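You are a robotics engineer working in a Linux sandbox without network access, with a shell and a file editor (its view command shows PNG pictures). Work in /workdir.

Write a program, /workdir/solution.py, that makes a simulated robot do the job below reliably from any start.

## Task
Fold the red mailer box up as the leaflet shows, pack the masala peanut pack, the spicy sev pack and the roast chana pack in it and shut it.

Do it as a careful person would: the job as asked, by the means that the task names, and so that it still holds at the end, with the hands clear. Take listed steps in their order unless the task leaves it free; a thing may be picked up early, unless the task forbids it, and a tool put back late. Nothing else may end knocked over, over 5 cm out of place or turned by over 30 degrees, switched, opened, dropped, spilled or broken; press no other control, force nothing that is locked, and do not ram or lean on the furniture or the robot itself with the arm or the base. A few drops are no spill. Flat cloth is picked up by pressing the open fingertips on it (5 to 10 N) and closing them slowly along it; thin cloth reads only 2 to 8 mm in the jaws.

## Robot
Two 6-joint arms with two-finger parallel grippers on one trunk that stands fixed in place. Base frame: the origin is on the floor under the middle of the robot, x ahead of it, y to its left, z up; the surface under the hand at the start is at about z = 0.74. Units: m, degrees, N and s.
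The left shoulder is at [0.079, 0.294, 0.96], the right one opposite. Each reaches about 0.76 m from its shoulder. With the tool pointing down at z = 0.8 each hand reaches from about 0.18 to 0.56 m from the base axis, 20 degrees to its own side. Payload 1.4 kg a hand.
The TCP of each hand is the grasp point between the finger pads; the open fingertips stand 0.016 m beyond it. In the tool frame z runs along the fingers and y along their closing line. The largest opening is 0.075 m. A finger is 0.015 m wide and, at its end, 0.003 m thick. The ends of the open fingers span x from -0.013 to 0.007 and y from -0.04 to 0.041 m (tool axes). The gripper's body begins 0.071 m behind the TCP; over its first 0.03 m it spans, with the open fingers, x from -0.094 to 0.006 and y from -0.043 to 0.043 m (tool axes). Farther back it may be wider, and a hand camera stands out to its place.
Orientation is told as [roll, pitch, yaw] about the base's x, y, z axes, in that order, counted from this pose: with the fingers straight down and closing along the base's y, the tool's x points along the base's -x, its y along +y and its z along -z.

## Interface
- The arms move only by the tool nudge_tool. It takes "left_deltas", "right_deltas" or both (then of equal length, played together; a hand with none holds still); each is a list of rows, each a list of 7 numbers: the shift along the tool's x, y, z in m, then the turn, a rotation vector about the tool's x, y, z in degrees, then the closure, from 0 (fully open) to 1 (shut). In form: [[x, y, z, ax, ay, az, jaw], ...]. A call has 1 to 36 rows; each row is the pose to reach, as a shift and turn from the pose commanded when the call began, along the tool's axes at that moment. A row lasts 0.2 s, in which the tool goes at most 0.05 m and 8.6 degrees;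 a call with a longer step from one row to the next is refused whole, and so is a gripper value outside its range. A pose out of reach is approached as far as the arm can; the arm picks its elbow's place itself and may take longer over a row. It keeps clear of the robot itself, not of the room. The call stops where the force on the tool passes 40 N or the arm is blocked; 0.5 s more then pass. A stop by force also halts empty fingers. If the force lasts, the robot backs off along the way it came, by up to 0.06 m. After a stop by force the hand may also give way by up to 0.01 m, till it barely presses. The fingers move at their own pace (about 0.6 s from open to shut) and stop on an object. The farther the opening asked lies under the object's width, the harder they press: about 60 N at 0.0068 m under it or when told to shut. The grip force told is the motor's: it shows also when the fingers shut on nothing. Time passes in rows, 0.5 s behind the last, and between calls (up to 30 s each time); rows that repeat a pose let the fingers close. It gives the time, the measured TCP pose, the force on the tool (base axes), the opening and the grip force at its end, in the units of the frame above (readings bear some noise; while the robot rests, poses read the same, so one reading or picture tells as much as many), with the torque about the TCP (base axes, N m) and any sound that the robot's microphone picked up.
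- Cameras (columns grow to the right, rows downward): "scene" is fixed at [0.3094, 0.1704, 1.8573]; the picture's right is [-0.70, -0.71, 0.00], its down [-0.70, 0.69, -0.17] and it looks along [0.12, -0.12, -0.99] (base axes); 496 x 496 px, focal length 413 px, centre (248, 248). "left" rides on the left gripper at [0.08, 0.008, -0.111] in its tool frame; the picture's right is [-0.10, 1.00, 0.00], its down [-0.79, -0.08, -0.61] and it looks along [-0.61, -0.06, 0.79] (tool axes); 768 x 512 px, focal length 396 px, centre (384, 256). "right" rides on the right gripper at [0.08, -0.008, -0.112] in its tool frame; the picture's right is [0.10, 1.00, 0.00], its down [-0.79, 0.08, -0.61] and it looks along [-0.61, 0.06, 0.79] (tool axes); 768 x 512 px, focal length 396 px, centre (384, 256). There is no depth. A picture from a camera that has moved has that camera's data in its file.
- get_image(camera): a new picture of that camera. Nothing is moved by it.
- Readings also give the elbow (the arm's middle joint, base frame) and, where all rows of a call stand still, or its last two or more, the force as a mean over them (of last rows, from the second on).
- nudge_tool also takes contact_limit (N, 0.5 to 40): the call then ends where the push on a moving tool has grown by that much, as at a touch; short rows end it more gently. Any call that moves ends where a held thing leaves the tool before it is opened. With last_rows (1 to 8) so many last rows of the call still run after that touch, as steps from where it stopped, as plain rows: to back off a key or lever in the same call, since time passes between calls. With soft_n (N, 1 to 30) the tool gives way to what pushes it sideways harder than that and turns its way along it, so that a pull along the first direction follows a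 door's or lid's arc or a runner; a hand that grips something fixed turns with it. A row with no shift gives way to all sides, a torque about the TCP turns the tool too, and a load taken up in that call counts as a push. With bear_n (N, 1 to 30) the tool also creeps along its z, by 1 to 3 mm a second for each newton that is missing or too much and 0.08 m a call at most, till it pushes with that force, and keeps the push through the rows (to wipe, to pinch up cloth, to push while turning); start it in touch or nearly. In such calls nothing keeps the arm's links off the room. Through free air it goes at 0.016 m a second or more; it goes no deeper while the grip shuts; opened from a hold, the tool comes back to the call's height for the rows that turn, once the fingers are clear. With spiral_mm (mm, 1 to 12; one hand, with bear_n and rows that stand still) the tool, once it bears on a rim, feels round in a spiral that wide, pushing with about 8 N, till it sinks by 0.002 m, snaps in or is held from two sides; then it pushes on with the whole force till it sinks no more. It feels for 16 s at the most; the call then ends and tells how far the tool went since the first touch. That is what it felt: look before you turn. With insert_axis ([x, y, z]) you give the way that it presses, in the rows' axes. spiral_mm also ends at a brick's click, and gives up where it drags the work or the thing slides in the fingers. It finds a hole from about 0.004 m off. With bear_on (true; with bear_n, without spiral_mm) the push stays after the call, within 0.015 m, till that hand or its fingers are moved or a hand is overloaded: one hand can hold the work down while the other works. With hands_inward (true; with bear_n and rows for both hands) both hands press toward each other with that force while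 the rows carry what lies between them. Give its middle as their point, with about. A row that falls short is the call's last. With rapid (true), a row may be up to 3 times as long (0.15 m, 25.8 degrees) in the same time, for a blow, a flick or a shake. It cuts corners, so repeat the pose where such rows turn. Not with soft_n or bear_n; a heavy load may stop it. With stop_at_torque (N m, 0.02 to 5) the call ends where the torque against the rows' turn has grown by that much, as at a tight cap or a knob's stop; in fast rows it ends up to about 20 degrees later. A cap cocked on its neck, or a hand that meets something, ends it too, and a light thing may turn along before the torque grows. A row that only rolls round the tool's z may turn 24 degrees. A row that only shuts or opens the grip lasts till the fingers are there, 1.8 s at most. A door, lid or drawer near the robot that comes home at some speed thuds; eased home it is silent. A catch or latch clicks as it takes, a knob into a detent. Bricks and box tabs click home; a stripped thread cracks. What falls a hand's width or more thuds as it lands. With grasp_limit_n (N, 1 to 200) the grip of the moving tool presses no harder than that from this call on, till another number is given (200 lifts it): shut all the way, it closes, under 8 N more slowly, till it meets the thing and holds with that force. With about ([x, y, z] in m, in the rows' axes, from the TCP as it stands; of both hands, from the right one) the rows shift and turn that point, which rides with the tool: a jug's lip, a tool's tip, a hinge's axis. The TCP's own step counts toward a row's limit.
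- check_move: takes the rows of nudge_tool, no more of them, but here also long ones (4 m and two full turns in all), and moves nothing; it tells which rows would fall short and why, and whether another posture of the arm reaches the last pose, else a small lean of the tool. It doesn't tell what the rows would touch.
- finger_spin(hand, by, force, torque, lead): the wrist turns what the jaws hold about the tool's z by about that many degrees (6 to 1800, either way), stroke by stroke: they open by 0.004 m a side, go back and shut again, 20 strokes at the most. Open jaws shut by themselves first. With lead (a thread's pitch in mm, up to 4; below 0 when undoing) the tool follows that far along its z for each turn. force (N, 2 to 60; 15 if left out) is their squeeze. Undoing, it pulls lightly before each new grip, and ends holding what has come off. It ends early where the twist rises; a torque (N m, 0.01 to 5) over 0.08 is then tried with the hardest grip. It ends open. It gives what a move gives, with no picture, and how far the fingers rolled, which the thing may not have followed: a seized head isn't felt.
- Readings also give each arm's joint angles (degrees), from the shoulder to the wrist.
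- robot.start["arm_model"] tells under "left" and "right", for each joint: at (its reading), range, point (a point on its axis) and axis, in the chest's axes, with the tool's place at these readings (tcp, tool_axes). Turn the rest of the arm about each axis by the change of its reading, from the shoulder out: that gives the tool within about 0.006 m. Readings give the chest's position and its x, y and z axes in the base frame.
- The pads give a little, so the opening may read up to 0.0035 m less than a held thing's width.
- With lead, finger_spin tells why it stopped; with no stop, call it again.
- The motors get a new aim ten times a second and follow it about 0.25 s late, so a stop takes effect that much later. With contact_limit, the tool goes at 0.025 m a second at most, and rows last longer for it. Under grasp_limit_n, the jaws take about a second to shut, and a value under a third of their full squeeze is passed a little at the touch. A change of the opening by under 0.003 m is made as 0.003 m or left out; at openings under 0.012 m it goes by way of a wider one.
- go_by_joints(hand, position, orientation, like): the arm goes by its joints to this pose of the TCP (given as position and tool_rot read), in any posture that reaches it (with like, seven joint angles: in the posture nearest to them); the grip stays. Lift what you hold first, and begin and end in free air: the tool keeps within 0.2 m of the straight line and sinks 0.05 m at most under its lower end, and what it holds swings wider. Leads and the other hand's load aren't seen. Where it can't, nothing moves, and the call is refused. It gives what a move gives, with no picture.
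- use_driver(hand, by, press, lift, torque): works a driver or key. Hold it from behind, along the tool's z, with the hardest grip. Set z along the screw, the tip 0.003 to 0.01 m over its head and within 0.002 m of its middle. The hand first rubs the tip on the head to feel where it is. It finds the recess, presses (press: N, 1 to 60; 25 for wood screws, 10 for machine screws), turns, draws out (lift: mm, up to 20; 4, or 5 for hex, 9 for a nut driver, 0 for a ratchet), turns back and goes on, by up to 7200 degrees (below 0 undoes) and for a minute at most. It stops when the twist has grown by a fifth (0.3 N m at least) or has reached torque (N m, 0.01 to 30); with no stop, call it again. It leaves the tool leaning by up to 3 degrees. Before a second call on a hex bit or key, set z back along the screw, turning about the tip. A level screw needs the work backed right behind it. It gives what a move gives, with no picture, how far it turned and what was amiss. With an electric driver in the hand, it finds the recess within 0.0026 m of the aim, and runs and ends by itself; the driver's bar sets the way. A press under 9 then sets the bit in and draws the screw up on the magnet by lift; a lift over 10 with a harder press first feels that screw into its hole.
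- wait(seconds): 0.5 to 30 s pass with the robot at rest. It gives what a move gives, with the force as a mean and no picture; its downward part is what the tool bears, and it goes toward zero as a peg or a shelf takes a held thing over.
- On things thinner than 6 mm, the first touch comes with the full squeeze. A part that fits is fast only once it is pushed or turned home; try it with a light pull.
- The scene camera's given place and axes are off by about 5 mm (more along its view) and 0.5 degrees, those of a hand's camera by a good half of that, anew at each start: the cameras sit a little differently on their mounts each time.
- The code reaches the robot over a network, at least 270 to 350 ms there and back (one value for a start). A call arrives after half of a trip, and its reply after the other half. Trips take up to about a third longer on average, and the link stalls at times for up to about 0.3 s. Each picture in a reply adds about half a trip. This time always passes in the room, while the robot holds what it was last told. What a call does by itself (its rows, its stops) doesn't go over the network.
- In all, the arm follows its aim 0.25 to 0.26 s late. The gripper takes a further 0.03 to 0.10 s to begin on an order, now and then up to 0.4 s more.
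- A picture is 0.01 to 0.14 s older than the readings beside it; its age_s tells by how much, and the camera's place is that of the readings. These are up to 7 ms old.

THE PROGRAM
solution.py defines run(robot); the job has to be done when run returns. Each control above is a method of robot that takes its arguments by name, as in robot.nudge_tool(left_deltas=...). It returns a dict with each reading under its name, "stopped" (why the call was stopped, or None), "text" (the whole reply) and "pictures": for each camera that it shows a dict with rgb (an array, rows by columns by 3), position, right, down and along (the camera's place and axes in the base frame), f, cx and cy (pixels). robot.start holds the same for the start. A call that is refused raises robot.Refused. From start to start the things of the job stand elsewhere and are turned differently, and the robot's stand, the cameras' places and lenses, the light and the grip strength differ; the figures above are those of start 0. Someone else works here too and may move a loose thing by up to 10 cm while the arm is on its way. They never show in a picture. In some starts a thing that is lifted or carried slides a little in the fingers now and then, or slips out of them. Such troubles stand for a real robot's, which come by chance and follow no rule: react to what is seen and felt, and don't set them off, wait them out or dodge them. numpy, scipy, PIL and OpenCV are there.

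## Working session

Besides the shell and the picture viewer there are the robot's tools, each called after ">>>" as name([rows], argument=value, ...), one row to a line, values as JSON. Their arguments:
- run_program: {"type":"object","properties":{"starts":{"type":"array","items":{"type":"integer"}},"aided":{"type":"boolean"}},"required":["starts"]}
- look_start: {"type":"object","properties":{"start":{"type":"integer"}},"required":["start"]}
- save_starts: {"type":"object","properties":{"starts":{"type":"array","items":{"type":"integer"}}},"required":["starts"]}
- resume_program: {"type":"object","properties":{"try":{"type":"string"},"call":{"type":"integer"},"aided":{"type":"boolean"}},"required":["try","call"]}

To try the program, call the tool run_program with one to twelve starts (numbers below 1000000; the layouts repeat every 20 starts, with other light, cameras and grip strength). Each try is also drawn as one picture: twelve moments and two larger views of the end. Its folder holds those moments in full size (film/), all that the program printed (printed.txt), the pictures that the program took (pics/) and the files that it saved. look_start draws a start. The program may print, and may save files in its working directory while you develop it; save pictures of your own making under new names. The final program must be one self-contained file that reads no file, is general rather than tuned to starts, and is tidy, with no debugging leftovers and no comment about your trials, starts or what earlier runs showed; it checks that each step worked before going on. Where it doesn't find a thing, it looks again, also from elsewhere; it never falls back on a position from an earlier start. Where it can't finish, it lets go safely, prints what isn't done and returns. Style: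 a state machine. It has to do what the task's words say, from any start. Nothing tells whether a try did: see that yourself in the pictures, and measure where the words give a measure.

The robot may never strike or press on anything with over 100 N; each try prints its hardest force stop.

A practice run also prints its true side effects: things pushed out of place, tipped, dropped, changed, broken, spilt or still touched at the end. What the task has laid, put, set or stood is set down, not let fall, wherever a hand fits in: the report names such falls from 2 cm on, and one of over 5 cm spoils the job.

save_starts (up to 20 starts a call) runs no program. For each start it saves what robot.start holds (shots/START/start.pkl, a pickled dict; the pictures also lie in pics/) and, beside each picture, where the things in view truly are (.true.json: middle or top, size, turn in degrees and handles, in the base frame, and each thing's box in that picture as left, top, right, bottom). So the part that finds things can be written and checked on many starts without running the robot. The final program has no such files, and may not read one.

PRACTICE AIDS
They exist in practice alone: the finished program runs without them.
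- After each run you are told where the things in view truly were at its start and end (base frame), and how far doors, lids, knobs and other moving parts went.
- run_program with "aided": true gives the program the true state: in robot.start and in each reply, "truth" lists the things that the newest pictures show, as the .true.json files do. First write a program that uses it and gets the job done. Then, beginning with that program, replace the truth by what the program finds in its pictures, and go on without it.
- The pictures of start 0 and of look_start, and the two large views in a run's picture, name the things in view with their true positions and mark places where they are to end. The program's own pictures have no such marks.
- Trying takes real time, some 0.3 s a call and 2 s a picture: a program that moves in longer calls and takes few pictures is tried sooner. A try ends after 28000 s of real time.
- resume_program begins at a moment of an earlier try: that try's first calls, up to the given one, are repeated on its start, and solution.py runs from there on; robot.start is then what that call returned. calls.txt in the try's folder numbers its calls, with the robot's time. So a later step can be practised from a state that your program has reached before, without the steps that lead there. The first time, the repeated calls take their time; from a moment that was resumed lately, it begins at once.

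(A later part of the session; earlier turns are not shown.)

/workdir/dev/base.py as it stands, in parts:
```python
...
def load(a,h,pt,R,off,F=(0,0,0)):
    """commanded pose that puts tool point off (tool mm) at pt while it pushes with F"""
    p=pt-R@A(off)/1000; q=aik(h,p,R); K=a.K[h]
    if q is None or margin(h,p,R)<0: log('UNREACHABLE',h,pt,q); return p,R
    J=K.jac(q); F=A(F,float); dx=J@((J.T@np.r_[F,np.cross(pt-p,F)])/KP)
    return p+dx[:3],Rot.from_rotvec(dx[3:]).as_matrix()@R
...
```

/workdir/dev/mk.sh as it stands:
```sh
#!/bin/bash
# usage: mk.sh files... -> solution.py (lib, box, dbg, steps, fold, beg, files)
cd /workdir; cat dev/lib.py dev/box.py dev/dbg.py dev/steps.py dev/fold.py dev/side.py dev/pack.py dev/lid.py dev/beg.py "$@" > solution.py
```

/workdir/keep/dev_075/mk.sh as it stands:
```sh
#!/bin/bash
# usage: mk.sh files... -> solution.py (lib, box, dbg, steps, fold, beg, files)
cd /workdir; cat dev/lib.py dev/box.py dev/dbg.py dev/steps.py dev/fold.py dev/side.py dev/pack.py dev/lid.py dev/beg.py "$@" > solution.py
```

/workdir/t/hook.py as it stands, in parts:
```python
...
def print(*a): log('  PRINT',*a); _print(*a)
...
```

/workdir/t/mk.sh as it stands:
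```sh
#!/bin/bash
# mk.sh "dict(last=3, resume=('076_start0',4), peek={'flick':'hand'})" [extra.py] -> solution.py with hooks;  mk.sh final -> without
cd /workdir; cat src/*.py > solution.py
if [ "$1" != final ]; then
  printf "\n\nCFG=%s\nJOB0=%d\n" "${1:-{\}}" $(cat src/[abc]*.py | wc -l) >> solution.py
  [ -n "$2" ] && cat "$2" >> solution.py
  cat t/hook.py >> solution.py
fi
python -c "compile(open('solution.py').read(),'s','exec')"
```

>>> run_program(starts=[11,12,13,14,15,16], aided=true)

```text
start 11: the program crashed; ended at 0 s after 0 calls; force stops 0; side effects: none; picture: runs/089_start11/film.png
truly, at the start (base frame, m): red mailer box middle [0.419, 0.224, 0.741], turned -64.0 degrees; masala peanut pack middle [0.362, -0.146, 0.757], turned -105.0 degrees; red mailer box inside top [0.423, 0.226, 0.743], turned -64.0 degrees; spicy sev pack middle [0.436, -0.162, 0.757], turned -102.0 degrees; roast chana pack middle [0.51, -0.178, 0.757], turned -99.0 degrees; red mailer box front wall middle [0.34, 0.185, 0.741], turned to 0.0 degrees (shut 90.0, open 0.0); red mailer box left front ear middle [0.29, 0.288, 0.741], turned to -0.0 degrees (shut 90.0, open 0.0); red mailer box left outer wall middle [0.364, 0.337, 0.741], turned to -0.0 degrees (shut 90.0, open 0.0); red mailer box right front ear middle [0.391, 0.082, 0.741], turned to -0.0 degrees (shut 90.0, open 0.0); red mailer box left wall top middle [0.348, 0.369, 0.741], turned to 0.0 degrees (shut 90.0, open 0.0); red mailer box back wall middle [0.499, 0.263, 0.741], turned to -0.0 degrees (shut 90.0, open 0.0); red mailer box right outer wall middle [0.475, 0.111, 0.741], turned to -0.0 degrees (shut 90.0, open 0.0); red mailer box left inner wall middle [0.332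, 0.401, 0.741], turned to 0.0 degrees (shut 90.0, open 0.0); red mailer box left back ear middle [0.447, 0.366, 0.741], turned to 0.0 degrees (shut 90.0, open 0.0); red mailer box right wall top middle [0.491, 0.079, 0.741], turned to 0.0 degrees (shut 90.0, open 0.0); red mailer box right back ear middle [0.549, 0.159, 0.741], turned to 0.0 degrees (shut 90.0, open 0.0)
truly, at the end (base frame, m): red mailer box middle [0.419, 0.224, 0.741], turned -64.0 degrees; masala peanut pack middle [0.362, -0.146, 0.757], turned -105.0 degrees; red mailer box inside top [0.423, 0.226, 0.743], turned -64.0 degrees; spicy sev pack middle [0.436, -0.162, 0.757], turned -102.0 degrees; roast chana pack middle [0.51, -0.178, 0.757], turned -99.0 degrees; red mailer box front wall middle [0.34, 0.185, 0.741], turned to 0.0 degrees (shut 90.0, open 0.0); red mailer box left front ear middle [0.29, 0.288, 0.741], turned to -0.0 degrees (shut 90.0, open 0.0); red mailer box left outer wall middle [0.364, 0.337, 0.741], turned to -0.0 degrees (shut 90.0, open 0.0); red mailer box right front ear middle [0.391, 0.082, 0.741], turned to -0.0 degrees (shut 90.0, open 0.0); red mailer box left wall top middle [0.348, 0.369, 0.741], turned to 0.0 degrees (shut 90.0, open 0.0); red mailer box back wall middle [0.499, 0.263, 0.741], turned to -0.0 degrees (shut 90.0, open 0.0); red mailer box right outer wall middle [0.475, 0.111, 0.741], turned to -0.0 degrees (shut 90.0, open 0.0); red mailer box left inner wall middle [0.332, 0.401, 0.741], turned to 0.0 degrees (shut 90.0, open 0.0); red mailer box left back ear middle [0.447, 0.366, 0.741], turned to 0.0 degrees (shut 90.0, open 0.0); red mailer box right wall top middle [0.491, 0.079, 0.741], turned to 0.0 degrees (shut 90.0, open 0.0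); red mailer box right back ear middle [0.549, 0.159, 0.741], turned to 0.0 degrees (shut 90.0, open 0.0)
truly, parts that move: red mailer box front wall turns from 90 (shut) to 0 (open) degrees: 0 at the start, 0 to 0 on the way, 0 at the end; red mailer box left front ear turns from 90 (shut) to 0 (open) degrees: -0 at the start, -0 to -0 on the way, -0 at the end; red mailer box left outer wall turns from 90 (shut) to 0 (open) degrees: -0 at the start, -0 to -0 on the way, -0 at the end; red mailer box right front ear turns from 90 (shut) to 0 (open) degrees: -0 at the start, -0 to -0 on the way, -0 at the end; red mailer box left wall top turns from 90 (shut) to 0 (open) degrees: 0 at the start, 0 to 0 on the way, 0 at the end; red mailer box back wall turns from 90 (shut) to 0 (open) degrees: -0 at the start, -0 to -0 on the way, -0 at the end; red mailer box right outer wall turns from 90 (shut) to 0 (open) degrees: -0 at the start, -0 to -0 on the way, -0 at the end; red mailer box left inner wall turns from 90 (shut) to 0 (open) degrees: 0 at the start, 0 to 0 on the way, 0 at the end
Traceback (most recent call last):
  File "solution.py", line 1711, in run
    try: _run(Counted(robot)); log('END')
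         ~~~~^^^^^^^^^^^^^^^^
  File "solution.py", line 1603, in run
    job.bring_box(state.pose)
    ~~~~~~~~~~~~~^^^^^^^^^^^^
  File "solution.py", line 1700, in bring
    log(f"== {k if k>=0 else 99} {name} #{CTX['n']} t{job.arms.reading['time']:.0f} real{_time.time()-T0:.0f}")
    ~~~^^^^^^^^^^^^^^^^^^^^^^^^^^^^^^^^^^^^^^^^^^^^^^^^^^^^^^^^^^^^^^^^^^^^^^^^^^^^^^^^^^^^^^^^^^^^^^^^^^^^^^^^
  File "solution.py", line 1625, in log
    def log(*a): print(*a,file=_LOG); _LOG.flush()
                 ~~~~~^^^^^^^^^^^^^^
TypeError: print() got an unexpected keyword argument 'file'

During handling of the above exception, another exception occurred:

Traceback (most recent call last):
  File "solution.py", line 1713, in run
    except Exception: log(_tb.format_exc()); raise
                      ~~~^^^^^^^^^^^^^^^^^^
  File "solution.py", line 1625, in log
    def log(*a): print(*a,file=_LOG); _LOG.flush()
                 ~~~~~^^^^^^^^^^^^^^
TypeError: print() got an unexpected keyword argument 'file'

During handling of the above exception, another exception occurred:

Traceback (most recent call last):
  File "solution.py", line 1715, in run
    j=CTX['job']; log(f"t{j.arms.reading['time']:.0f} real{_time.time()-T0:.0f} calls{CTX['n']} off",j.arms.offset['left'],j.arms.offset['right'])
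                  ~~~^^^^^^^^^^^^^^^^^^^^^^^^^^^^^^^^^^^^^^^^^^^^^^^^^^^^^^^^^^^^^^^^^^^^^^^^^^^^^^^^^^^^^^^^^^^^^^^^^^^^^^^^^^^^^^^^^^^^^^^^^^^^^
  File "solution.py", line 1625, in log
    def log(*a): print(*a,file=_LOG); _LOG.flush()
                 ~~~~~^^^^^^^^^^^^^^
TypeError: print() got an unexpected keyword argument 'file'

start 12: the program crashed; ended at 0 s after 0 calls; force stops 0; side effects: none; picture: runs/089_start12/film.png
truly, at the start (base frame, m): red mailer box middle [0.399, 0.177, 0.741], turned -77.0 degrees; masala peanut pack middle [0.327, -0.138, 0.757], turned -100.0 degrees; red mailer box inside top [0.403, 0.178, 0.743], turned -77.0 degrees; spicy sev pack middle [0.403, -0.147, 0.757], turned -97.0 degrees; roast chana pack middle [0.478, -0.157, 0.757], turned -94.0 degrees; red mailer box front wall middle [0.313, 0.156, 0.741], turned to 0.0 degrees (shut 90.0, open 0.0); red mailer box left front ear middle [0.287, 0.269, 0.741], turned to -0.0 degrees (shut 90.0, open 0.0); red mailer box left outer wall middle [0.37, 0.3, 0.741], turned to -0.0 degrees (shut 90.0, open 0.0); red mailer box right front ear middle [0.34, 0.045, 0.741], turned to -0.0 degrees (shut 90.0, open 0.0); red mailer box back wall middle [0.486, 0.198, 0.741], turned to -0.0 degrees (shut 90.0, open 0.0); red mailer box right outer wall middle [0.428, 0.054, 0.741], turned to -0.0 degrees (shut 90.0, open 0.0); red mailer box left wall top middle [0.361, 0.335, 0.741], turned to 0.0 degrees (shut 90.0, open 0.0); red mailer box left back ear middle [0.458, 0.309, 0.741], turned to 0.0 degrees (shut 90.0, open 0.0); red mailer box right wall top middle [0.436, 0.02, 0.741], turned to 0.0 degrees (shut 90.0, open 0.0); red mailer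 box right back ear middle [0.511, 0.085, 0.741], turned to 0.0 degrees (shut 90.0, open 0.0); red mailer box left inner wall middle [0.353, 0.369, 0.741], turned to 0.0 degrees (shut 90.0, open 0.0)
truly, at the end (base frame, m): red mailer box middle [0.399, 0.177, 0.741], turned -77.0 degrees; masala peanut pack middle [0.327, -0.138, 0.757], turned -100.0 degrees; red mailer box inside top [0.403, 0.178, 0.743], turned -77.0 degrees; spicy sev pack middle [0.403, -0.147, 0.757], turned -97.0 degrees; roast chana pack middle [0.478, -0.157, 0.757], turned -94.0 degrees; red mailer box front wall middle [0.313, 0.156, 0.741], turned to 0.0 degrees (shut 90.0, open 0.0); red mailer box left front ear middle [0.287, 0.269, 0.741], turned to -0.0 degrees (shut 90.0, open 0.0); red mailer box left outer wall middle [0.37, 0.3, 0.741], turned to -0.0 degrees (shut 90.0, open 0.0); red mailer box right front ear middle [0.34, 0.045, 0.741], turned to -0.0 degrees (shut 90.0, open 0.0); red mailer box back wall middle [0.486, 0.198, 0.741], turned to -0.0 degrees (shut 90.0, open 0.0); red mailer box right outer wall middle [0.428, 0.054, 0.741], turned to -0.0 degrees (shut 90.0, open 0.0); red mailer box left wall top middle [0.361, 0.335, 0.741], turned to 0.0 degrees (shut 90.0, open 0.0); red mailer box left back ear middle [0.458, 0.309, 0.741], turned to 0.0 degrees (shut 90.0, open 0.0); red mailer box right wall top middle [0.436, 0.02, 0.741], turned to 0.0 degrees (shut 90.0, open 0.0); red mailer box right back ear middle [0.511, 0.085, 0.741], turned to 0.0 degrees (shut 90.0, open 0.0); red mailer box left inner wall middle [0.353, 0.369, 0.741], turned to 0.0 degrees (shut 90.0, open 0.0)
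truly, parts that move: red mailer box front wall turns from 90 (shut) to 0 (open) degrees: 0 at the start, 0 to 0 on the way, 0 at the end; red mailer box left front ear turns from 90 (shut) to 0 (open) degrees: -0 at the start, -0 to -0 on the way, -0 at the end; red mailer box left outer wall turns from 90 (shut) to 0 (open) degrees: -0 at the start, -0 to -0 on the way, -0 at the end; red mailer box right front ear turns from 90 (shut) to 0 (open) degrees: -0 at the start, -0 to -0 on the way, -0 at the end; red mailer box back wall turns from 90 (shut) to 0 (open) degrees: -0 at the start, -0 to -0 on the way, -0 at the end; red mailer box right outer wall turns from 90 (shut) to 0 (open) degrees: -0 at the start, -0 to -0 on the way, -0 at the end; red mailer box left wall top turns from 90 (shut) to 0 (open) degrees: 0 at the start, 0 to 0 on the way, 0 at the end; red mailer box left back ear turns from 90 (shut) to 0 (open) degrees: 0 at the start, 0 to 0 on the way, 0 at the end
Traceback (most recent call last):
  File "solution.py", line 1711, in run
    try: _run(Counted(robot)); log('END')
         ~~~~^^^^^^^^^^^^^^^^
  File "solution.py", line 1603, in run
    job.bring_box(state.pose)
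    ~~~~~~~~~~~~~^^^^^^^^^^^^
  File "solution.py", line 1700, in bring
    log(f"== {k if k>=0 else 99} {name} #{CTX['n']} t{job.arms.reading['time']:.0f} real{_time.time()-T0:.0f}")
    ~~~^^^^^^^^^^^^^^^^^^^^^^^^^^^^^^^^^^^^^^^^^^^^^^^^^^^^^^^^^^^^^^^^^^^^^^^^^^^^^^^^^^^^^^^^^^^^^^^^^^^^^^^^
  File "solution.py", line 1625, in log
    def log(*a): print(*a,file=_LOG); _LOG.flush()
                 ~~~~~^^^^^^^^^^^^^^
TypeError: print() got an unexpected keyword argument 'file'

During handling of the above exception, another exception occurred:

Traceback (most recent call last):
  File "solution.py", line 1713, in run
    except Exception: log(_tb.format_exc()); raise
                      ~~~^^^^^^^^^^^^^^^^^^
  File "solution.py", line 1625, in log
    def log(*a): print(*a,file=_LOG); _LOG.flush()
                 ~~~~~^^^^^^^^^^^^^^
TypeError: print() got an unexpected keyword argument 'file'

During handling of the above exception, another exception occurred:

Traceback (most recent call last):
  File "solution.py", line 1715, in run
    j=CTX['job']; log(f"t{j.arms.reading['time']:.0f} real{_time.time()-T0:.0f} calls{CTX['n']} off",j.arms.offset['left'],j.arms.offset['right'])
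                  ~~~^^^^^^^^^^^^^^^^^^^^^^^^^^^^^^^^^^^^^^^^^^^^^^^^^^^^^^^^^^^^^^^^^^^^^^^^^^^^^^^^^^^^^^^^^^^^^^^^^^^^^^^^^^^^^^^^^^^^^^^^^^^^^
  File "solution.py", line 1625, in log
    def log(*a): print(*a,file=_LOG); _LOG.flush()
                 ~~~~~^^^^^^^^^^^^^^
TypeError: print() got an unexpected keyword argument 'file'

start 13: the program crashed; ended at 0 s after 0 calls; force stops 0; side effects: none; picture: runs/089_start13/film.png
truly, at the start (base frame, m): red mailer box middle [0.375, 0.12, 0.741], turned -86.0 degrees; masala peanut pack middle [0.376, -0.196, 0.757], turned -81.0 degrees; red mailer box inside top [0.379, 0.12, 0.743], turned -86.0 degrees; spicy sev pack middle [0.45, -0.18, 0.757], turned -78.0 degrees; roast chana pack middle [0.525, -0.164, 0.757], turned -75.0 degrees; pack tray middle [0.45, -0.18, 0.747], turned -78.0 degrees; red mailer box right inner wall middle [0.39, -0.077, 0.741], turned to 0.0 degrees (shut 90.0, open 0.0); red mailer box right wall top middle [0.387, -0.042, 0.741], turned to 0.0 degrees (shut 90.0, open 0.0); red mailer box front wall middle [0.286, 0.113, 0.741], turned to 0.0 degrees (shut 90.0, open 0.0); red mailer box right front ear middle [0.296, -0.002, 0.741], turned to -0.0 degrees (shut 90.0, open 0.0); red mailer box right outer wall middle [0.384, -0.006, 0.741], turned to -0.0 degrees (shut 90.0, open 0.0); red mailer box left front ear middle [0.278, 0.228, 0.741], turned to -0.0 degrees (shut 90.0, open 0.0); red mailer box right back ear middle [0.471, 0.012, 0.741], turned to 0.0 degrees (shut 90.0, open 0.0); red mailer box left outer wall middle [0.365, 0.245, 0.741], turned to -0.0 degrees (shut 90.0, open 0.0); red mailer box left wall top middle [0.362,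 0.281, 0.741], turned to 0.0 degrees (shut 90.0, open 0.0); red mailer box back wall middle [0.463, 0.127, 0.741], turned to -0.0 degrees (shut 90.0, open 0.0)
truly, at the end (base frame, m): red mailer box middle [0.375, 0.12, 0.741], turned -86.0 degrees; masala peanut pack middle [0.376, -0.196, 0.757], turned -81.0 degrees; red mailer box inside top [0.379, 0.12, 0.743], turned -86.0 degrees; spicy sev pack middle [0.45, -0.18, 0.757], turned -78.0 degrees; roast chana pack middle [0.525, -0.164, 0.757], turned -75.0 degrees; pack tray middle [0.45, -0.18, 0.747], turned -78.0 degrees; red mailer box right inner wall middle [0.39, -0.077, 0.741], turned to 0.0 degrees (shut 90.0, open 0.0); red mailer box right wall top middle [0.387, -0.042, 0.741], turned to 0.0 degrees (shut 90.0, open 0.0); red mailer box front wall middle [0.286, 0.113, 0.741], turned to 0.0 degrees (shut 90.0, open 0.0); red mailer box right front ear middle [0.296, -0.002, 0.741], turned to -0.0 degrees (shut 90.0, open 0.0); red mailer box right outer wall middle [0.384, -0.006, 0.741], turned to -0.0 degrees (shut 90.0, open 0.0); red mailer box left front ear middle [0.278, 0.228, 0.741], turned to -0.0 degrees (shut 90.0, open 0.0); red mailer box right back ear middle [0.471, 0.012, 0.741], turned to 0.0 degrees (shut 90.0, open 0.0); red mailer box left outer wall middle [0.365, 0.245, 0.741], turned to -0.0 degrees (shut 90.0, open 0.0); red mailer box left wall top middle [0.362, 0.281, 0.741], turned to 0.0 degrees (shut 90.0, open 0.0); red mailer box back wall middle [0.463, 0.127, 0.741], turned to -0.0 degrees (shut 90.0, open 0.0)
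truly, parts that move: red mailer box right inner wall turns from 90 (shut) to 0 (open) degrees: 0 at the start, 0 to 0 on the way, 0 at the end; red mailer box right wall top turns from 90 (shut) to 0 (open) degrees: 0 at the start, 0 to 0 on the way, 0 at the end; red mailer box front wall turns from 90 (shut) to 0 (open) degrees: 0 at the start, 0 to 0 on the way, 0 at the end; red mailer box right front ear turns from 90 (shut) to 0 (open) degrees: -0 at the start, -0 to -0 on the way, -0 at the end; red mailer box right outer wall turns from 90 (shut) to 0 (open) degrees: -0 at the start, -0 to -0 on the way, -0 at the end; red mailer box left front ear turns from 90 (shut) to 0 (open) degrees: -0 at the start, -0 to -0 on the way, -0 at the end; red mailer box right back ear turns from 90 (shut) to 0 (open) degrees: 0 at the start, 0 to 0 on the way, 0 at the end; red mailer box left outer wall turns from 90 (shut) to 0 (open) degrees: -0 at the start, -0 to -0 on the way, -0 at the end
Traceback (most recent call last):
  File "solution.py", line 1711, in run
    try: _run(Counted(robot)); log('END')
         ~~~~^^^^^^^^^^^^^^^^
  File "solution.py", line 1603, in run
    job.bring_box(state.pose)
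    ~~~~~~~~~~~~~^^^^^^^^^^^^
  File "solution.py", line 1700, in bring
    log(f"== {k if k>=0 else 99} {name} #{CTX['n']} t{job.arms.reading['time']:.0f} real{_time.time()-T0:.0f}")
    ~~~^^^^^^^^^^^^^^^^^^^^^^^^^^^^^^^^^^^^^^^^^^^^^^^^^^^^^^^^^^^^^^^^^^^^^^^^^^^^^^^^^^^^^^^^^^^^^^^^^^^^^^^^
  File "solution.py", line 1625, in log
    def log(*a): print(*a,file=_LOG); _LOG.flush()
                 ~~~~~^^^^^^^^^^^^^^
TypeError: print() got an unexpected keyword argument 'file'

During handling of the above exception, another exception occurred:

Traceback (most recent call last):
  File "solution.py", line 1713, in run
    except Exception: log(_tb.format_exc()); raise
                      ~~~^^^^^^^^^^^^^^^^^^
  File "solution.py", line 1625, in log
    def log(*a): print(*a,file=_LOG); _LOG.flush()
                 ~~~~~^^^^^^^^^^^^^^
TypeError: print() got an unexpected keyword argument 'file'

During handling of the above exception, another exception occurred:

Traceback (most recent call last):
  File "solution.py", line 1715, in run
    j=CTX['job']; log(f"t{j.arms.reading['time']:.0f} real{_time.time()-T0:.0f} calls{CTX['n']} off",j.arms.offset['left'],j.arms.offset['right'])
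                  ~~~^^^^^^^^^^^^^^^^^^^^^^^^^^^^^^^^^^^^^^^^^^^^^^^^^^^^^^^^^^^^^^^^^^^^^^^^^^^^^^^^^^^^^^^^^^^^^^^^^^^^^^^^^^^^^^^^^^^^^^^^^^^^^
  File "solution.py", line 1625, in log
    def log(*a): print(*a,file=_LOG); _LOG.flush()
                 ~~~~~^^^^^^^^^^^^^^
TypeError: print() got an unexpected keyword argument 'file'

start 14: the program crashed; ended at 0 s after 0 calls; force stops 0; side effects: none; picture: runs/089_start14/film.png
truly, at the start (base frame, m): red mailer box middle [0.382, 0.169, 0.741], turned -104.0 degrees; masala peanut pack middle [0.342, -0.178, 0.757], turned -101.0 degrees; red mailer box inside top [0.386, 0.168, 0.743], turned -104.0 degrees; spicy sev pack middle [0.417, -0.188, 0.757], turned -98.0 degrees; roast chana pack middle [0.493, -0.198, 0.757], turned -95.0 degrees; red mailer box right front ear middle [0.269, 0.079, 0.741], turned to -0.0 degrees (shut 90.0, open 0.0); red mailer box right outer wall middle [0.352, 0.047, 0.741], turned to -0.0 degrees (shut 90.0, open 0.0); pack tray middle [0.417, -0.188, 0.747], turned -98.0 degrees; red mailer box right wall top middle [0.343, 0.012, 0.741], turned to 0.0 degrees (shut 90.0, open 0.0); red mailer box front wall middle [0.296, 0.191, 0.741], turned to 0.0 degrees (shut 90.0, open 0.0); red mailer box right inner wall middle [0.335, -0.022, 0.741], turned to 0.0 degrees (shut 90.0, open 0.0); red mailer box right back ear middle [0.439, 0.037, 0.741], turned to 0.0 degrees (shut 90.0, open 0.0); red mailer box back wall middle [0.469, 0.148, 0.741], turned to -0.0 degrees (shut 90.0, open 0.0); red mailer box left front ear middle [0.325, 0.302, 0.741], turned to -0.0 degrees (shut 90.0, open 0.0); red mailer box left outer wall middle [0.413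, 0.292, 0.741], turned to -0.0 degrees (shut 90.0, open 0.0); red mailer box right lid wing middle [0.528, 0.024, 0.741], turned to 0.0 degrees (shut 90.0, open 0.0)
truly, at the end (base frame, m): red mailer box middle [0.382, 0.169, 0.741], turned -104.0 degrees; masala peanut pack middle [0.342, -0.178, 0.757], turned -101.0 degrees; red mailer box inside top [0.386, 0.168, 0.743], turned -104.0 degrees; spicy sev pack middle [0.417, -0.188, 0.757], turned -98.0 degrees; roast chana pack middle [0.493, -0.198, 0.757], turned -95.0 degrees; red mailer box right front ear middle [0.269, 0.079, 0.741], turned to -0.0 degrees (shut 90.0, open 0.0); red mailer box right outer wall middle [0.352, 0.047, 0.741], turned to -0.0 degrees (shut 90.0, open 0.0); pack tray middle [0.417, -0.188, 0.747], turned -98.0 degrees; red mailer box right wall top middle [0.343, 0.012, 0.741], turned to 0.0 degrees (shut 90.0, open 0.0); red mailer box front wall middle [0.296, 0.191, 0.741], turned to 0.0 degrees (shut 90.0, open 0.0); red mailer box right inner wall middle [0.335, -0.022, 0.741], turned to 0.0 degrees (shut 90.0, open 0.0); red mailer box right back ear middle [0.439, 0.037, 0.741], turned to 0.0 degrees (shut 90.0, open 0.0); red mailer box back wall middle [0.469, 0.148, 0.741], turned to -0.0 degrees (shut 90.0, open 0.0); red mailer box left front ear middle [0.325, 0.302, 0.741], turned to -0.0 degrees (shut 90.0, open 0.0); red mailer box left outer wall middle [0.413, 0.292, 0.741], turned to -0.0 degrees (shut 90.0, open 0.0); red mailer box right lid wing middle [0.528, 0.024, 0.741], turned to 0.0 degrees (shut 90.0, open 0.0)
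truly, parts that move: red mailer box right front ear turns from 90 (shut) to 0 (open) degrees: -0 at the start, -0 to -0 on the way, -0 at the end; red mailer box right outer wall turns from 90 (shut) to 0 (open) degrees: -0 at the start, -0 to -0 on the way, -0 at the end; red mailer box right wall top turns from 90 (shut) to 0 (open) degrees: 0 at the start, 0 to 0 on the way, 0 at the end; red mailer box front wall turns from 90 (shut) to 0 (open) degrees: 0 at the start, 0 to 0 on the way, 0 at the end; red mailer box right inner wall turns from 90 (shut) to 0 (open) degrees: 0 at the start, 0 to 0 on the way, 0 at the end; red mailer box right back ear turns from 90 (shut) to 0 (open) degrees: 0 at the start, 0 to 0 on the way, 0 at the end; red mailer box back wall turns from 90 (shut) to 0 (open) degrees: -0 at the start, -0 to -0 on the way, -0 at the end; red mailer box left front ear turns from 90 (shut) to 0 (open) degrees: -0 at the start, -0 to -0 on the way, -0 at the end
Traceback (most recent call last):
  File "solution.py", line 1711, in run
    try: _run(Counted(robot)); log('END')
         ~~~~^^^^^^^^^^^^^^^^
  File "solution.py", line 1603, in run
    job.bring_box(state.pose)
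    ~~~~~~~~~~~~~^^^^^^^^^^^^
  File "solution.py", line 1700, in bring
    log(f"== {k if k>=0 else 99} {name} #{CTX['n']} t{job.arms.reading['time']:.0f} real{_time.time()-T0:.0f}")
    ~~~^^^^^^^^^^^^^^^^^^^^^^^^^^^^^^^^^^^^^^^^^^^^^^^^^^^^^^^^^^^^^^^^^^^^^^^^^^^^^^^^^^^^^^^^^^^^^^^^^^^^^^^^
  File "solution.py", line 1625, in log
    def log(*a): print(*a,file=_LOG); _LOG.flush()
                 ~~~~~^^^^^^^^^^^^^^
TypeError: print() got an unexpected keyword argument 'file'

During handling of the above exception, another exception occurred:

Traceback (most recent call last):
  File "solution.py", line 1713, in run
    except Exception: log(_tb.format_exc()); raise
                      ~~~^^^^^^^^^^^^^^^^^^
  File "solution.py", line 1625, in log
    def log(*a): print(*a,file=_LOG); _LOG.flush()
                 ~~~~~^^^^^^^^^^^^^^
TypeError: print() got an unexpected keyword argument 'file'

During handling of the above exception, another exception occurred:

Traceback (most recent call last):
  File "solution.py", line 1715, in run
    j=CTX['job']; log(f"t{j.arms.reading['time']:.0f} real{_time.time()-T0:.0f} calls{CTX['n']} off",j.arms.offset['left'],j.arms.offset['right'])
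                  ~~~^^^^^^^^^^^^^^^^^^^^^^^^^^^^^^^^^^^^^^^^^^^^^^^^^^^^^^^^^^^^^^^^^^^^^^^^^^^^^^^^^^^^^^^^^^^^^^^^^^^^^^^^^^^^^^^^^^^^^^^^^^^^^
  File "solution.py", line 1625, in log
    def log(*a): print(*a,file=_LOG); _LOG.flush()
                 ~~~~~^^^^^^^^^^^^^^
TypeError: print() got an unexpected keyword argument 'file'

start 15: the program crashed; ended at 0 s after 0 calls; force stops 0; side effects: none; picture: runs/089_start15/film.png
truly, at the start (base frame, m): red mailer box middle [0.425, 0.201, 0.741], turned -118.0 degrees; masala peanut pack middle [0.336, -0.166, 0.757], turned -87.0 degrees; red mailer box inside top [0.429, 0.199, 0.743], turned -118.0 degrees; spicy sev pack middle [0.411, -0.158, 0.757], turned -84.0 degrees; roast chana pack middle [0.487, -0.15, 0.757], turned -81.0 degrees; red mailer box right front ear middle [0.294, 0.139, 0.741], turned to -0.0 degrees (shut 90.0, open 0.0); red mailer box right outer wall middle [0.367, 0.089, 0.741], turned to -0.0 degrees (shut 90.0, open 0.0); red mailer box right wall top middle [0.35, 0.057, 0.741], turned to 0.0 degrees (shut 90.0, open 0.0); red mailer box front wall middle [0.346, 0.242, 0.741], turned to 0.0 degrees (shut 90.0, open 0.0); red mailer box right inner wall middle [0.334, 0.026, 0.741], turned to 0.0 degrees (shut 90.0, open 0.0); red mailer box right back ear middle [0.449, 0.058, 0.741], turned to 0.0 degrees (shut 90.0, open 0.0); red mailer box back wall middle [0.504, 0.159, 0.741], turned to -0.0 degrees (shut 90.0, open 0.0); red mailer box left front ear middle [0.401, 0.343, 0.741], turned to -0.0 degrees (shut 90.0, open 0.0); red mailer box left outer wall middle [0.483, 0.312, 0.741], turned to -0.0 degrees (shut 90.0, open 0.0); red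 mailer box right lid wing middle [0.532, 0.025, 0.741], turned to 0.0 degrees (shut 90.0, open 0.0); red mailer box lid middle [0.581, 0.119, 0.741], turned to -0.0 degrees (shut 90.0, open 0.0)
truly, at the end (base frame, m): red mailer box middle [0.425, 0.201, 0.741], turned -118.0 degrees; masala peanut pack middle [0.336, -0.166, 0.757], turned -87.0 degrees; red mailer box inside top [0.429, 0.199, 0.743], turned -118.0 degrees; spicy sev pack middle [0.411, -0.158, 0.757], turned -84.0 degrees; roast chana pack middle [0.487, -0.15, 0.757], turned -81.0 degrees; red mailer box right front ear middle [0.294, 0.139, 0.741], turned to -0.0 degrees (shut 90.0, open 0.0); red mailer box right outer wall middle [0.367, 0.089, 0.741], turned to -0.0 degrees (shut 90.0, open 0.0); red mailer box right wall top middle [0.35, 0.057, 0.741], turned to 0.0 degrees (shut 90.0, open 0.0); red mailer box front wall middle [0.346, 0.242, 0.741], turned to 0.0 degrees (shut 90.0, open 0.0); red mailer box right inner wall middle [0.334, 0.026, 0.741], turned to 0.0 degrees (shut 90.0, open 0.0); red mailer box right back ear middle [0.449, 0.058, 0.741], turned to 0.0 degrees (shut 90.0, open 0.0); red mailer box back wall middle [0.504, 0.159, 0.741], turned to -0.0 degrees (shut 90.0, open 0.0); red mailer box left front ear middle [0.401, 0.343, 0.741], turned to -0.0 degrees (shut 90.0, open 0.0); red mailer box left outer wall middle [0.483, 0.312, 0.741], turned to -0.0 degrees (shut 90.0, open 0.0); red mailer box right lid wing middle [0.532, 0.025, 0.741], turned to 0.0 degrees (shut 90.0, open 0.0); red mailer box lid middle [0.581, 0.119, 0.741], turned to -0.0 degrees (shut 90.0, open 0.0)
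truly, parts that move: red mailer box right front ear turns from 90 (shut) to 0 (open) degrees: -0 at the start, -0 to -0 on the way, -0 at the end; red mailer box right outer wall turns from 90 (shut) to 0 (open) degrees: -0 at the start, -0 to -0 on the way, -0 at the end; red mailer box right wall top turns from 90 (shut) to 0 (open) degrees: 0 at the start, 0 to 0 on the way, 0 at the end; red mailer box front wall turns from 90 (shut) to 0 (open) degrees: 0 at the start, 0 to 0 on the way, 0 at the end; red mailer box right inner wall turns from 90 (shut) to 0 (open) degrees: 0 at the start, 0 to 0 on the way, 0 at the end; red mailer box right back ear turns from 90 (shut) to 0 (open) degrees: 0 at the start, 0 to 0 on the way, 0 at the end; red mailer box back wall turns from 90 (shut) to 0 (open) degrees: -0 at the start, -0 to -0 on the way, -0 at the end; red mailer box left front ear turns from 90 (shut) to 0 (open) degrees: -0 at the start, -0 to -0 on the way, -0 at the end
Traceback (most recent call last):
  File "solution.py", line 1711, in run
    try: _run(Counted(robot)); log('END')
         ~~~~^^^^^^^^^^^^^^^^
  File "solution.py", line 1603, in run
    job.bring_box(state.pose)
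    ~~~~~~~~~~~~~^^^^^^^^^^^^
  File "solution.py", line 1700, in bring
    log(f"== {k if k>=0 else 99} {name} #{CTX['n']} t{job.arms.reading['time']:.0f} real{_time.time()-T0:.0f}")
    ~~~^^^^^^^^^^^^^^^^^^^^^^^^^^^^^^^^^^^^^^^^^^^^^^^^^^^^^^^^^^^^^^^^^^^^^^^^^^^^^^^^^^^^^^^^^^^^^^^^^^^^^^^^
  File "solution.py", line 1625, in log
    def log(*a): print(*a,file=_LOG); _LOG.flush()
                 ~~~~~^^^^^^^^^^^^^^
TypeError: print() got an unexpected keyword argument 'file'

During handling of the above exception, another exception occurred:

Traceback (most recent call last):
  File "solution.py", line 1713, in run
    except Exception: log(_tb.format_exc()); raise
                      ~~~^^^^^^^^^^^^^^^^^^
  File "solution.py", line 1625, in log
    def log(*a): print(*a,file=_LOG); _LOG.flush()
                 ~~~~~^^^^^^^^^^^^^^
TypeError: print() got an unexpected keyword argument 'file'

During handling of the above exception, another exception occurred:

Traceback (most recent call last):
  File "solution.py", line 1715, in run
    j=CTX['job']; log(f"t{j.arms.reading['time']:.0f} real{_time.time()-T0:.0f} calls{CTX['n']} off",j.arms.offset['left'],j.arms.offset['right'])
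                  ~~~^^^^^^^^^^^^^^^^^^^^^^^^^^^^^^^^^^^^^^^^^^^^^^^^^^^^^^^^^^^^^^^^^^^^^^^^^^^^^^^^^^^^^^^^^^^^^^^^^^^^^^^^^^^^^^^^^^^^^^^^^^^^^
  File "solution.py", line 1625, in log
    def log(*a): print(*a,file=_LOG); _LOG.flush()
                 ~~~~~^^^^^^^^^^^^^^
TypeError: print() got an unexpected keyword argument 'file'

start 16: the program crashed; ended at 0 s after 0 calls; force stops 0; side effects: none; picture: runs/089_start16/film.png
truly, at the start (base frame, m): red mailer box middle [0.371, 0.198, 0.741], turned -117.0 degrees; masala peanut pack middle [0.368, -0.134, 0.757], turned -118.0 degrees; red mailer box inside top [0.375, 0.197, 0.743], turned -117.0 degrees; spicy sev pack middle [0.437, -0.166, 0.757], turned -115.0 degrees; roast chana pack middle [0.506, -0.198, 0.757], turned -112.0 degrees; pack tray middle [0.437, -0.166, 0.747], turned -115.0 degrees; red mailer box right outer wall middle [0.313, 0.087, 0.741], turned to -0.0 degrees (shut 90.0, open 0.0); red mailer box right front ear middle [0.241, 0.137, 0.741], turned to -0.0 degrees (shut 90.0, open 0.0); red mailer box right wall top middle [0.297, 0.055, 0.741], turned to 0.0 degrees (shut 90.0, open 0.0); red mailer box front wall middle [0.293, 0.239, 0.741], turned to 0.0 degrees (shut 90.0, open 0.0); red mailer box right back ear middle [0.396, 0.056, 0.741], turned to 0.0 degrees (shut 90.0, open 0.0); red mailer box right inner wall middle [0.281, 0.023, 0.741], turned to 0.0 degrees (shut 90.0, open 0.0); red mailer box back wall middle [0.451, 0.157, 0.741], turned to -0.0 degrees (shut 90.0, open 0.0); red mailer box right lid wing middle [0.48, 0.023, 0.741], turned to 0.0 degrees (shut 90.0, open 0.0); red mailer box left outer wall middle [0.429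, 0.31, 0.741], turned to -0.0 degrees (shut 90.0, open 0.0); red mailer box left front ear middle [0.346, 0.341, 0.741], turned to -0.0 degrees (shut 90.0, open 0.0)
truly, at the end (base frame, m): red mailer box middle [0.371, 0.198, 0.741], turned -117.0 degrees; masala peanut pack middle [0.368, -0.134, 0.757], turned -118.0 degrees; red mailer box inside top [0.375, 0.197, 0.743], turned -117.0 degrees; spicy sev pack middle [0.437, -0.166, 0.757], turned -115.0 degrees; roast chana pack middle [0.506, -0.198, 0.757], turned -112.0 degrees; pack tray middle [0.437, -0.166, 0.747], turned -115.0 degrees; red mailer box right outer wall middle [0.313, 0.087, 0.741], turned to -0.0 degrees (shut 90.0, open 0.0); red mailer box right front ear middle [0.241, 0.137, 0.741], turned to -0.0 degrees (shut 90.0, open 0.0); red mailer box right wall top middle [0.297, 0.055, 0.741], turned to 0.0 degrees (shut 90.0, open 0.0); red mailer box front wall middle [0.293, 0.239, 0.741], turned to 0.0 degrees (shut 90.0, open 0.0); red mailer box right back ear middle [0.396, 0.056, 0.741], turned to 0.0 degrees (shut 90.0, open 0.0); red mailer box right inner wall middle [0.281, 0.023, 0.741], turned to 0.0 degrees (shut 90.0, open 0.0); red mailer box back wall middle [0.451, 0.157, 0.741], turned to -0.0 degrees (shut 90.0, open 0.0); red mailer box right lid wing middle [0.48, 0.023, 0.741], turned to 0.0 degrees (shut 90.0, open 0.0); red mailer box left outer wall middle [0.429, 0.31, 0.741], turned to -0.0 degrees (shut 90.0, open 0.0); red mailer box left front ear middle [0.346, 0.341, 0.741], turned to -0.0 degrees (shut 90.0, open 0.0)
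truly, parts that move: red mailer box right outer wall turns from 90 (shut) to 0 (open) degrees: -0 at the start, -0 to -0 on the way, -0 at the end; red mailer box right front ear turns from 90 (shut) to 0 (open) degrees: -0 at the start, -0 to -0 on the way, -0 at the end; red mailer box right wall top turns from 90 (shut) to 0 (open) degrees: 0 at the start, 0 to 0 on the way, 0 at the end; red mailer box front wall turns from 90 (shut) to 0 (open) degrees: 0 at the start, 0 to 0 on the way, 0 at the end; red mailer box right back ear turns from 90 (shut) to 0 (open) degrees: 0 at the start, 0 to 0 on the way, 0 at the end; red mailer box right inner wall turns from 90 (shut) to 0 (open) degrees: 0 at the start, 0 to 0 on the way, 0 at the end; red mailer box back wall turns from 90 (shut) to 0 (open) degrees: -0 at the start, -0 to -0 on the way, -0 at the end; red mailer box right lid wing turns from 90 (shut) to 0 (open) degrees: 0 at the start, 0 to 0 on the way, 0 at the end
Traceback (most recent call last):
  File "solution.py", line 1711, in run
    try: _run(Counted(robot)); log('END')
         ~~~~^^^^^^^^^^^^^^^^
  File "solution.py", line 1603, in run
    job.bring_box(state.pose)
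    ~~~~~~~~~~~~~^^^^^^^^^^^^
  File "solution.py", line 1700, in bring
    log(f"== {k if k>=0 else 99} {name} #{CTX['n']} t{job.arms.reading['time']:.0f} real{_time.time()-T0:.0f}")
    ~~~^^^^^^^^^^^^^^^^^^^^^^^^^^^^^^^^^^^^^^^^^^^^^^^^^^^^^^^^^^^^^^^^^^^^^^^^^^^^^^^^^^^^^^^^^^^^^^^^^^^^^^^^
  File "solution.py", line 1625, in log
    def log(*a): print(*a,file=_LOG); _LOG.flush()
                 ~~~~~^^^^^^^^^^^^^^
TypeError: print() got an unexpected keyword argument 'file'

During handling of the above exception, another exception occurred:

Traceback (most recent call last):
  File "solution.py", line 1713, in run
    except Exception: log(_tb.format_exc()); raise
                      ~~~^^^^^^^^^^^^^^^^^^
  File "solution.py", line 1625, in log
    def log(*a): print(*a,file=_LOG); _LOG.flush()
                 ~~~~~^^^^^^^^^^^^^^
TypeError: print() got an unexpected keyword argument 'file'

During handling of the above exception, another exception occurred:

Traceback (most recent call last):
  File "solution.py", line 1715, in run
    j=CTX['job']; log(f"t{j.arms.reading['time']:.0f} real{_time.time()-T0:.0f} calls{CTX['n']} off",j.arms.offset['left'],j.arms.offset['right'])
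                  ~~~^^^^^^^^^^^^^^^^^^^^^^^^^^^^^^^^^^^^^^^^^^^^^^^^^^^^^^^^^^^^^^^^^^^^^^^^^^^^^^^^^^^^^^^^^^^^^^^^^^^^^^^^^^^^^^^^^^^^^^^^^^^^^
  File "solution.py", line 1625, in log
    def log(*a): print(*a,file=_LOG); _LOG.flush()
                 ~~~~~^^^^^^^^^^^^^^
TypeError: print() got an unexpected keyword argument 'file'
```

```bash
cd /workdir; sed -i 's/^def log(\*a): print(\*a,file=_LOG)/_print=print\ndef log(*a): _print(*a,file=_LOG)/; /^_print=print$/d' t/hook.py; grep -n "_print" t/hook.py
cat > t/smoke.py <<'E'
"""run solution.py against a robot that never moves, for a few calls"""
import runpy,pickle,os,sys
os.makedirs('/tmp/smoke',exist_ok=True); os.chdir('/tmp/smoke')
class Done(BaseException): pass
class R:
    class Refused(Exception): pass
    start=pickle.load(open('/workdir/shots/0/start.pkl','rb')); n=0
    def __getattr__(s,k):
        def call(**a):
            s.n+=1
            if s.n>3: raise Done
            return dict(s.start,stopped=None)
        return call
try: runpy.run_path('/workdir/solution.py')['run'](R())
except Done: print('smoke ok')
E
echo 'python t/smoke.py' >> t/mk.sh; t/mk.sh "dict()"; cat /tmp/smoke/log.txt
```

```text
5:np.set_printoptions(precision=1,suppress=True,linewidth=250)
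7:_print=print
8:def log(*a): _print(*a,file=_LOG); _LOG.flush()
88:def print(*a): log('  PRINT',*a); _print(*a)
smoke ok
== 0 find the blank #0 t0 real0
  ! 1 park:92/find_blank:151 {'arm_model': {'left': {'at': [18.88, 17.71, 0.0, 90.49, 71.84, 89.62, 18.84], 'range': [[-148.0, 173.0], [-88.0, 118.0], [0.0, 0.0], [2.0, 175.0], [-88.0, 88.0], [2.0, 178.0], [-118.0, 118.0]], 'point': [[0.06, 0.3, -0.0409], [0.0789, 0.2935, 0.0], [0.0789, 0
  ! 2 park:92/find_blank:151 {'arm_model': {'left': {'at': [18.88, 17.71, 0.0, 90.49, 71.84, 89.62, 18.84], 'range': [[-148.0, 173.0], [-88.0, 118.0], [0.0, 0.0], [2.0, 175.0], [-88.0, 88.0], [2.0, 178.0], [-118.0, 118.0]], 'point': [[0.06, 0.3, -0.0409], [0.0789, 0.2935, 0.0], [0.0789, 0
  ! 3 park:92/find_blank:151 {'arm_model': {'left': {'at': [18.88, 17.71, 0.0, 90.49, 71.84, 89.62, 18.84], 'range': [[-148.0, 173.0], [-88.0, 118.0], [0.0, 0.0], [2.0, 175.0], [-88.0, 88.0], [2.0, 178.0], [-118.0, 118.0]], 'point': [[0.06, 0.3, -0.0409], [0.0789, 0.2935, 0.0], [0.0789, 0
s #3 park:92/find_blank:151 l at[348 185 196] e[ -42 -255   -9] w75
s #3 park:92/find_blank:151 r at[ 323 -527  195] e[  -7 -312  -10] w75
t0 real0 calls4 off [0. 0. 0. 0. 0. 0.] [0. 0. 0. 0. 0. 0.]
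```

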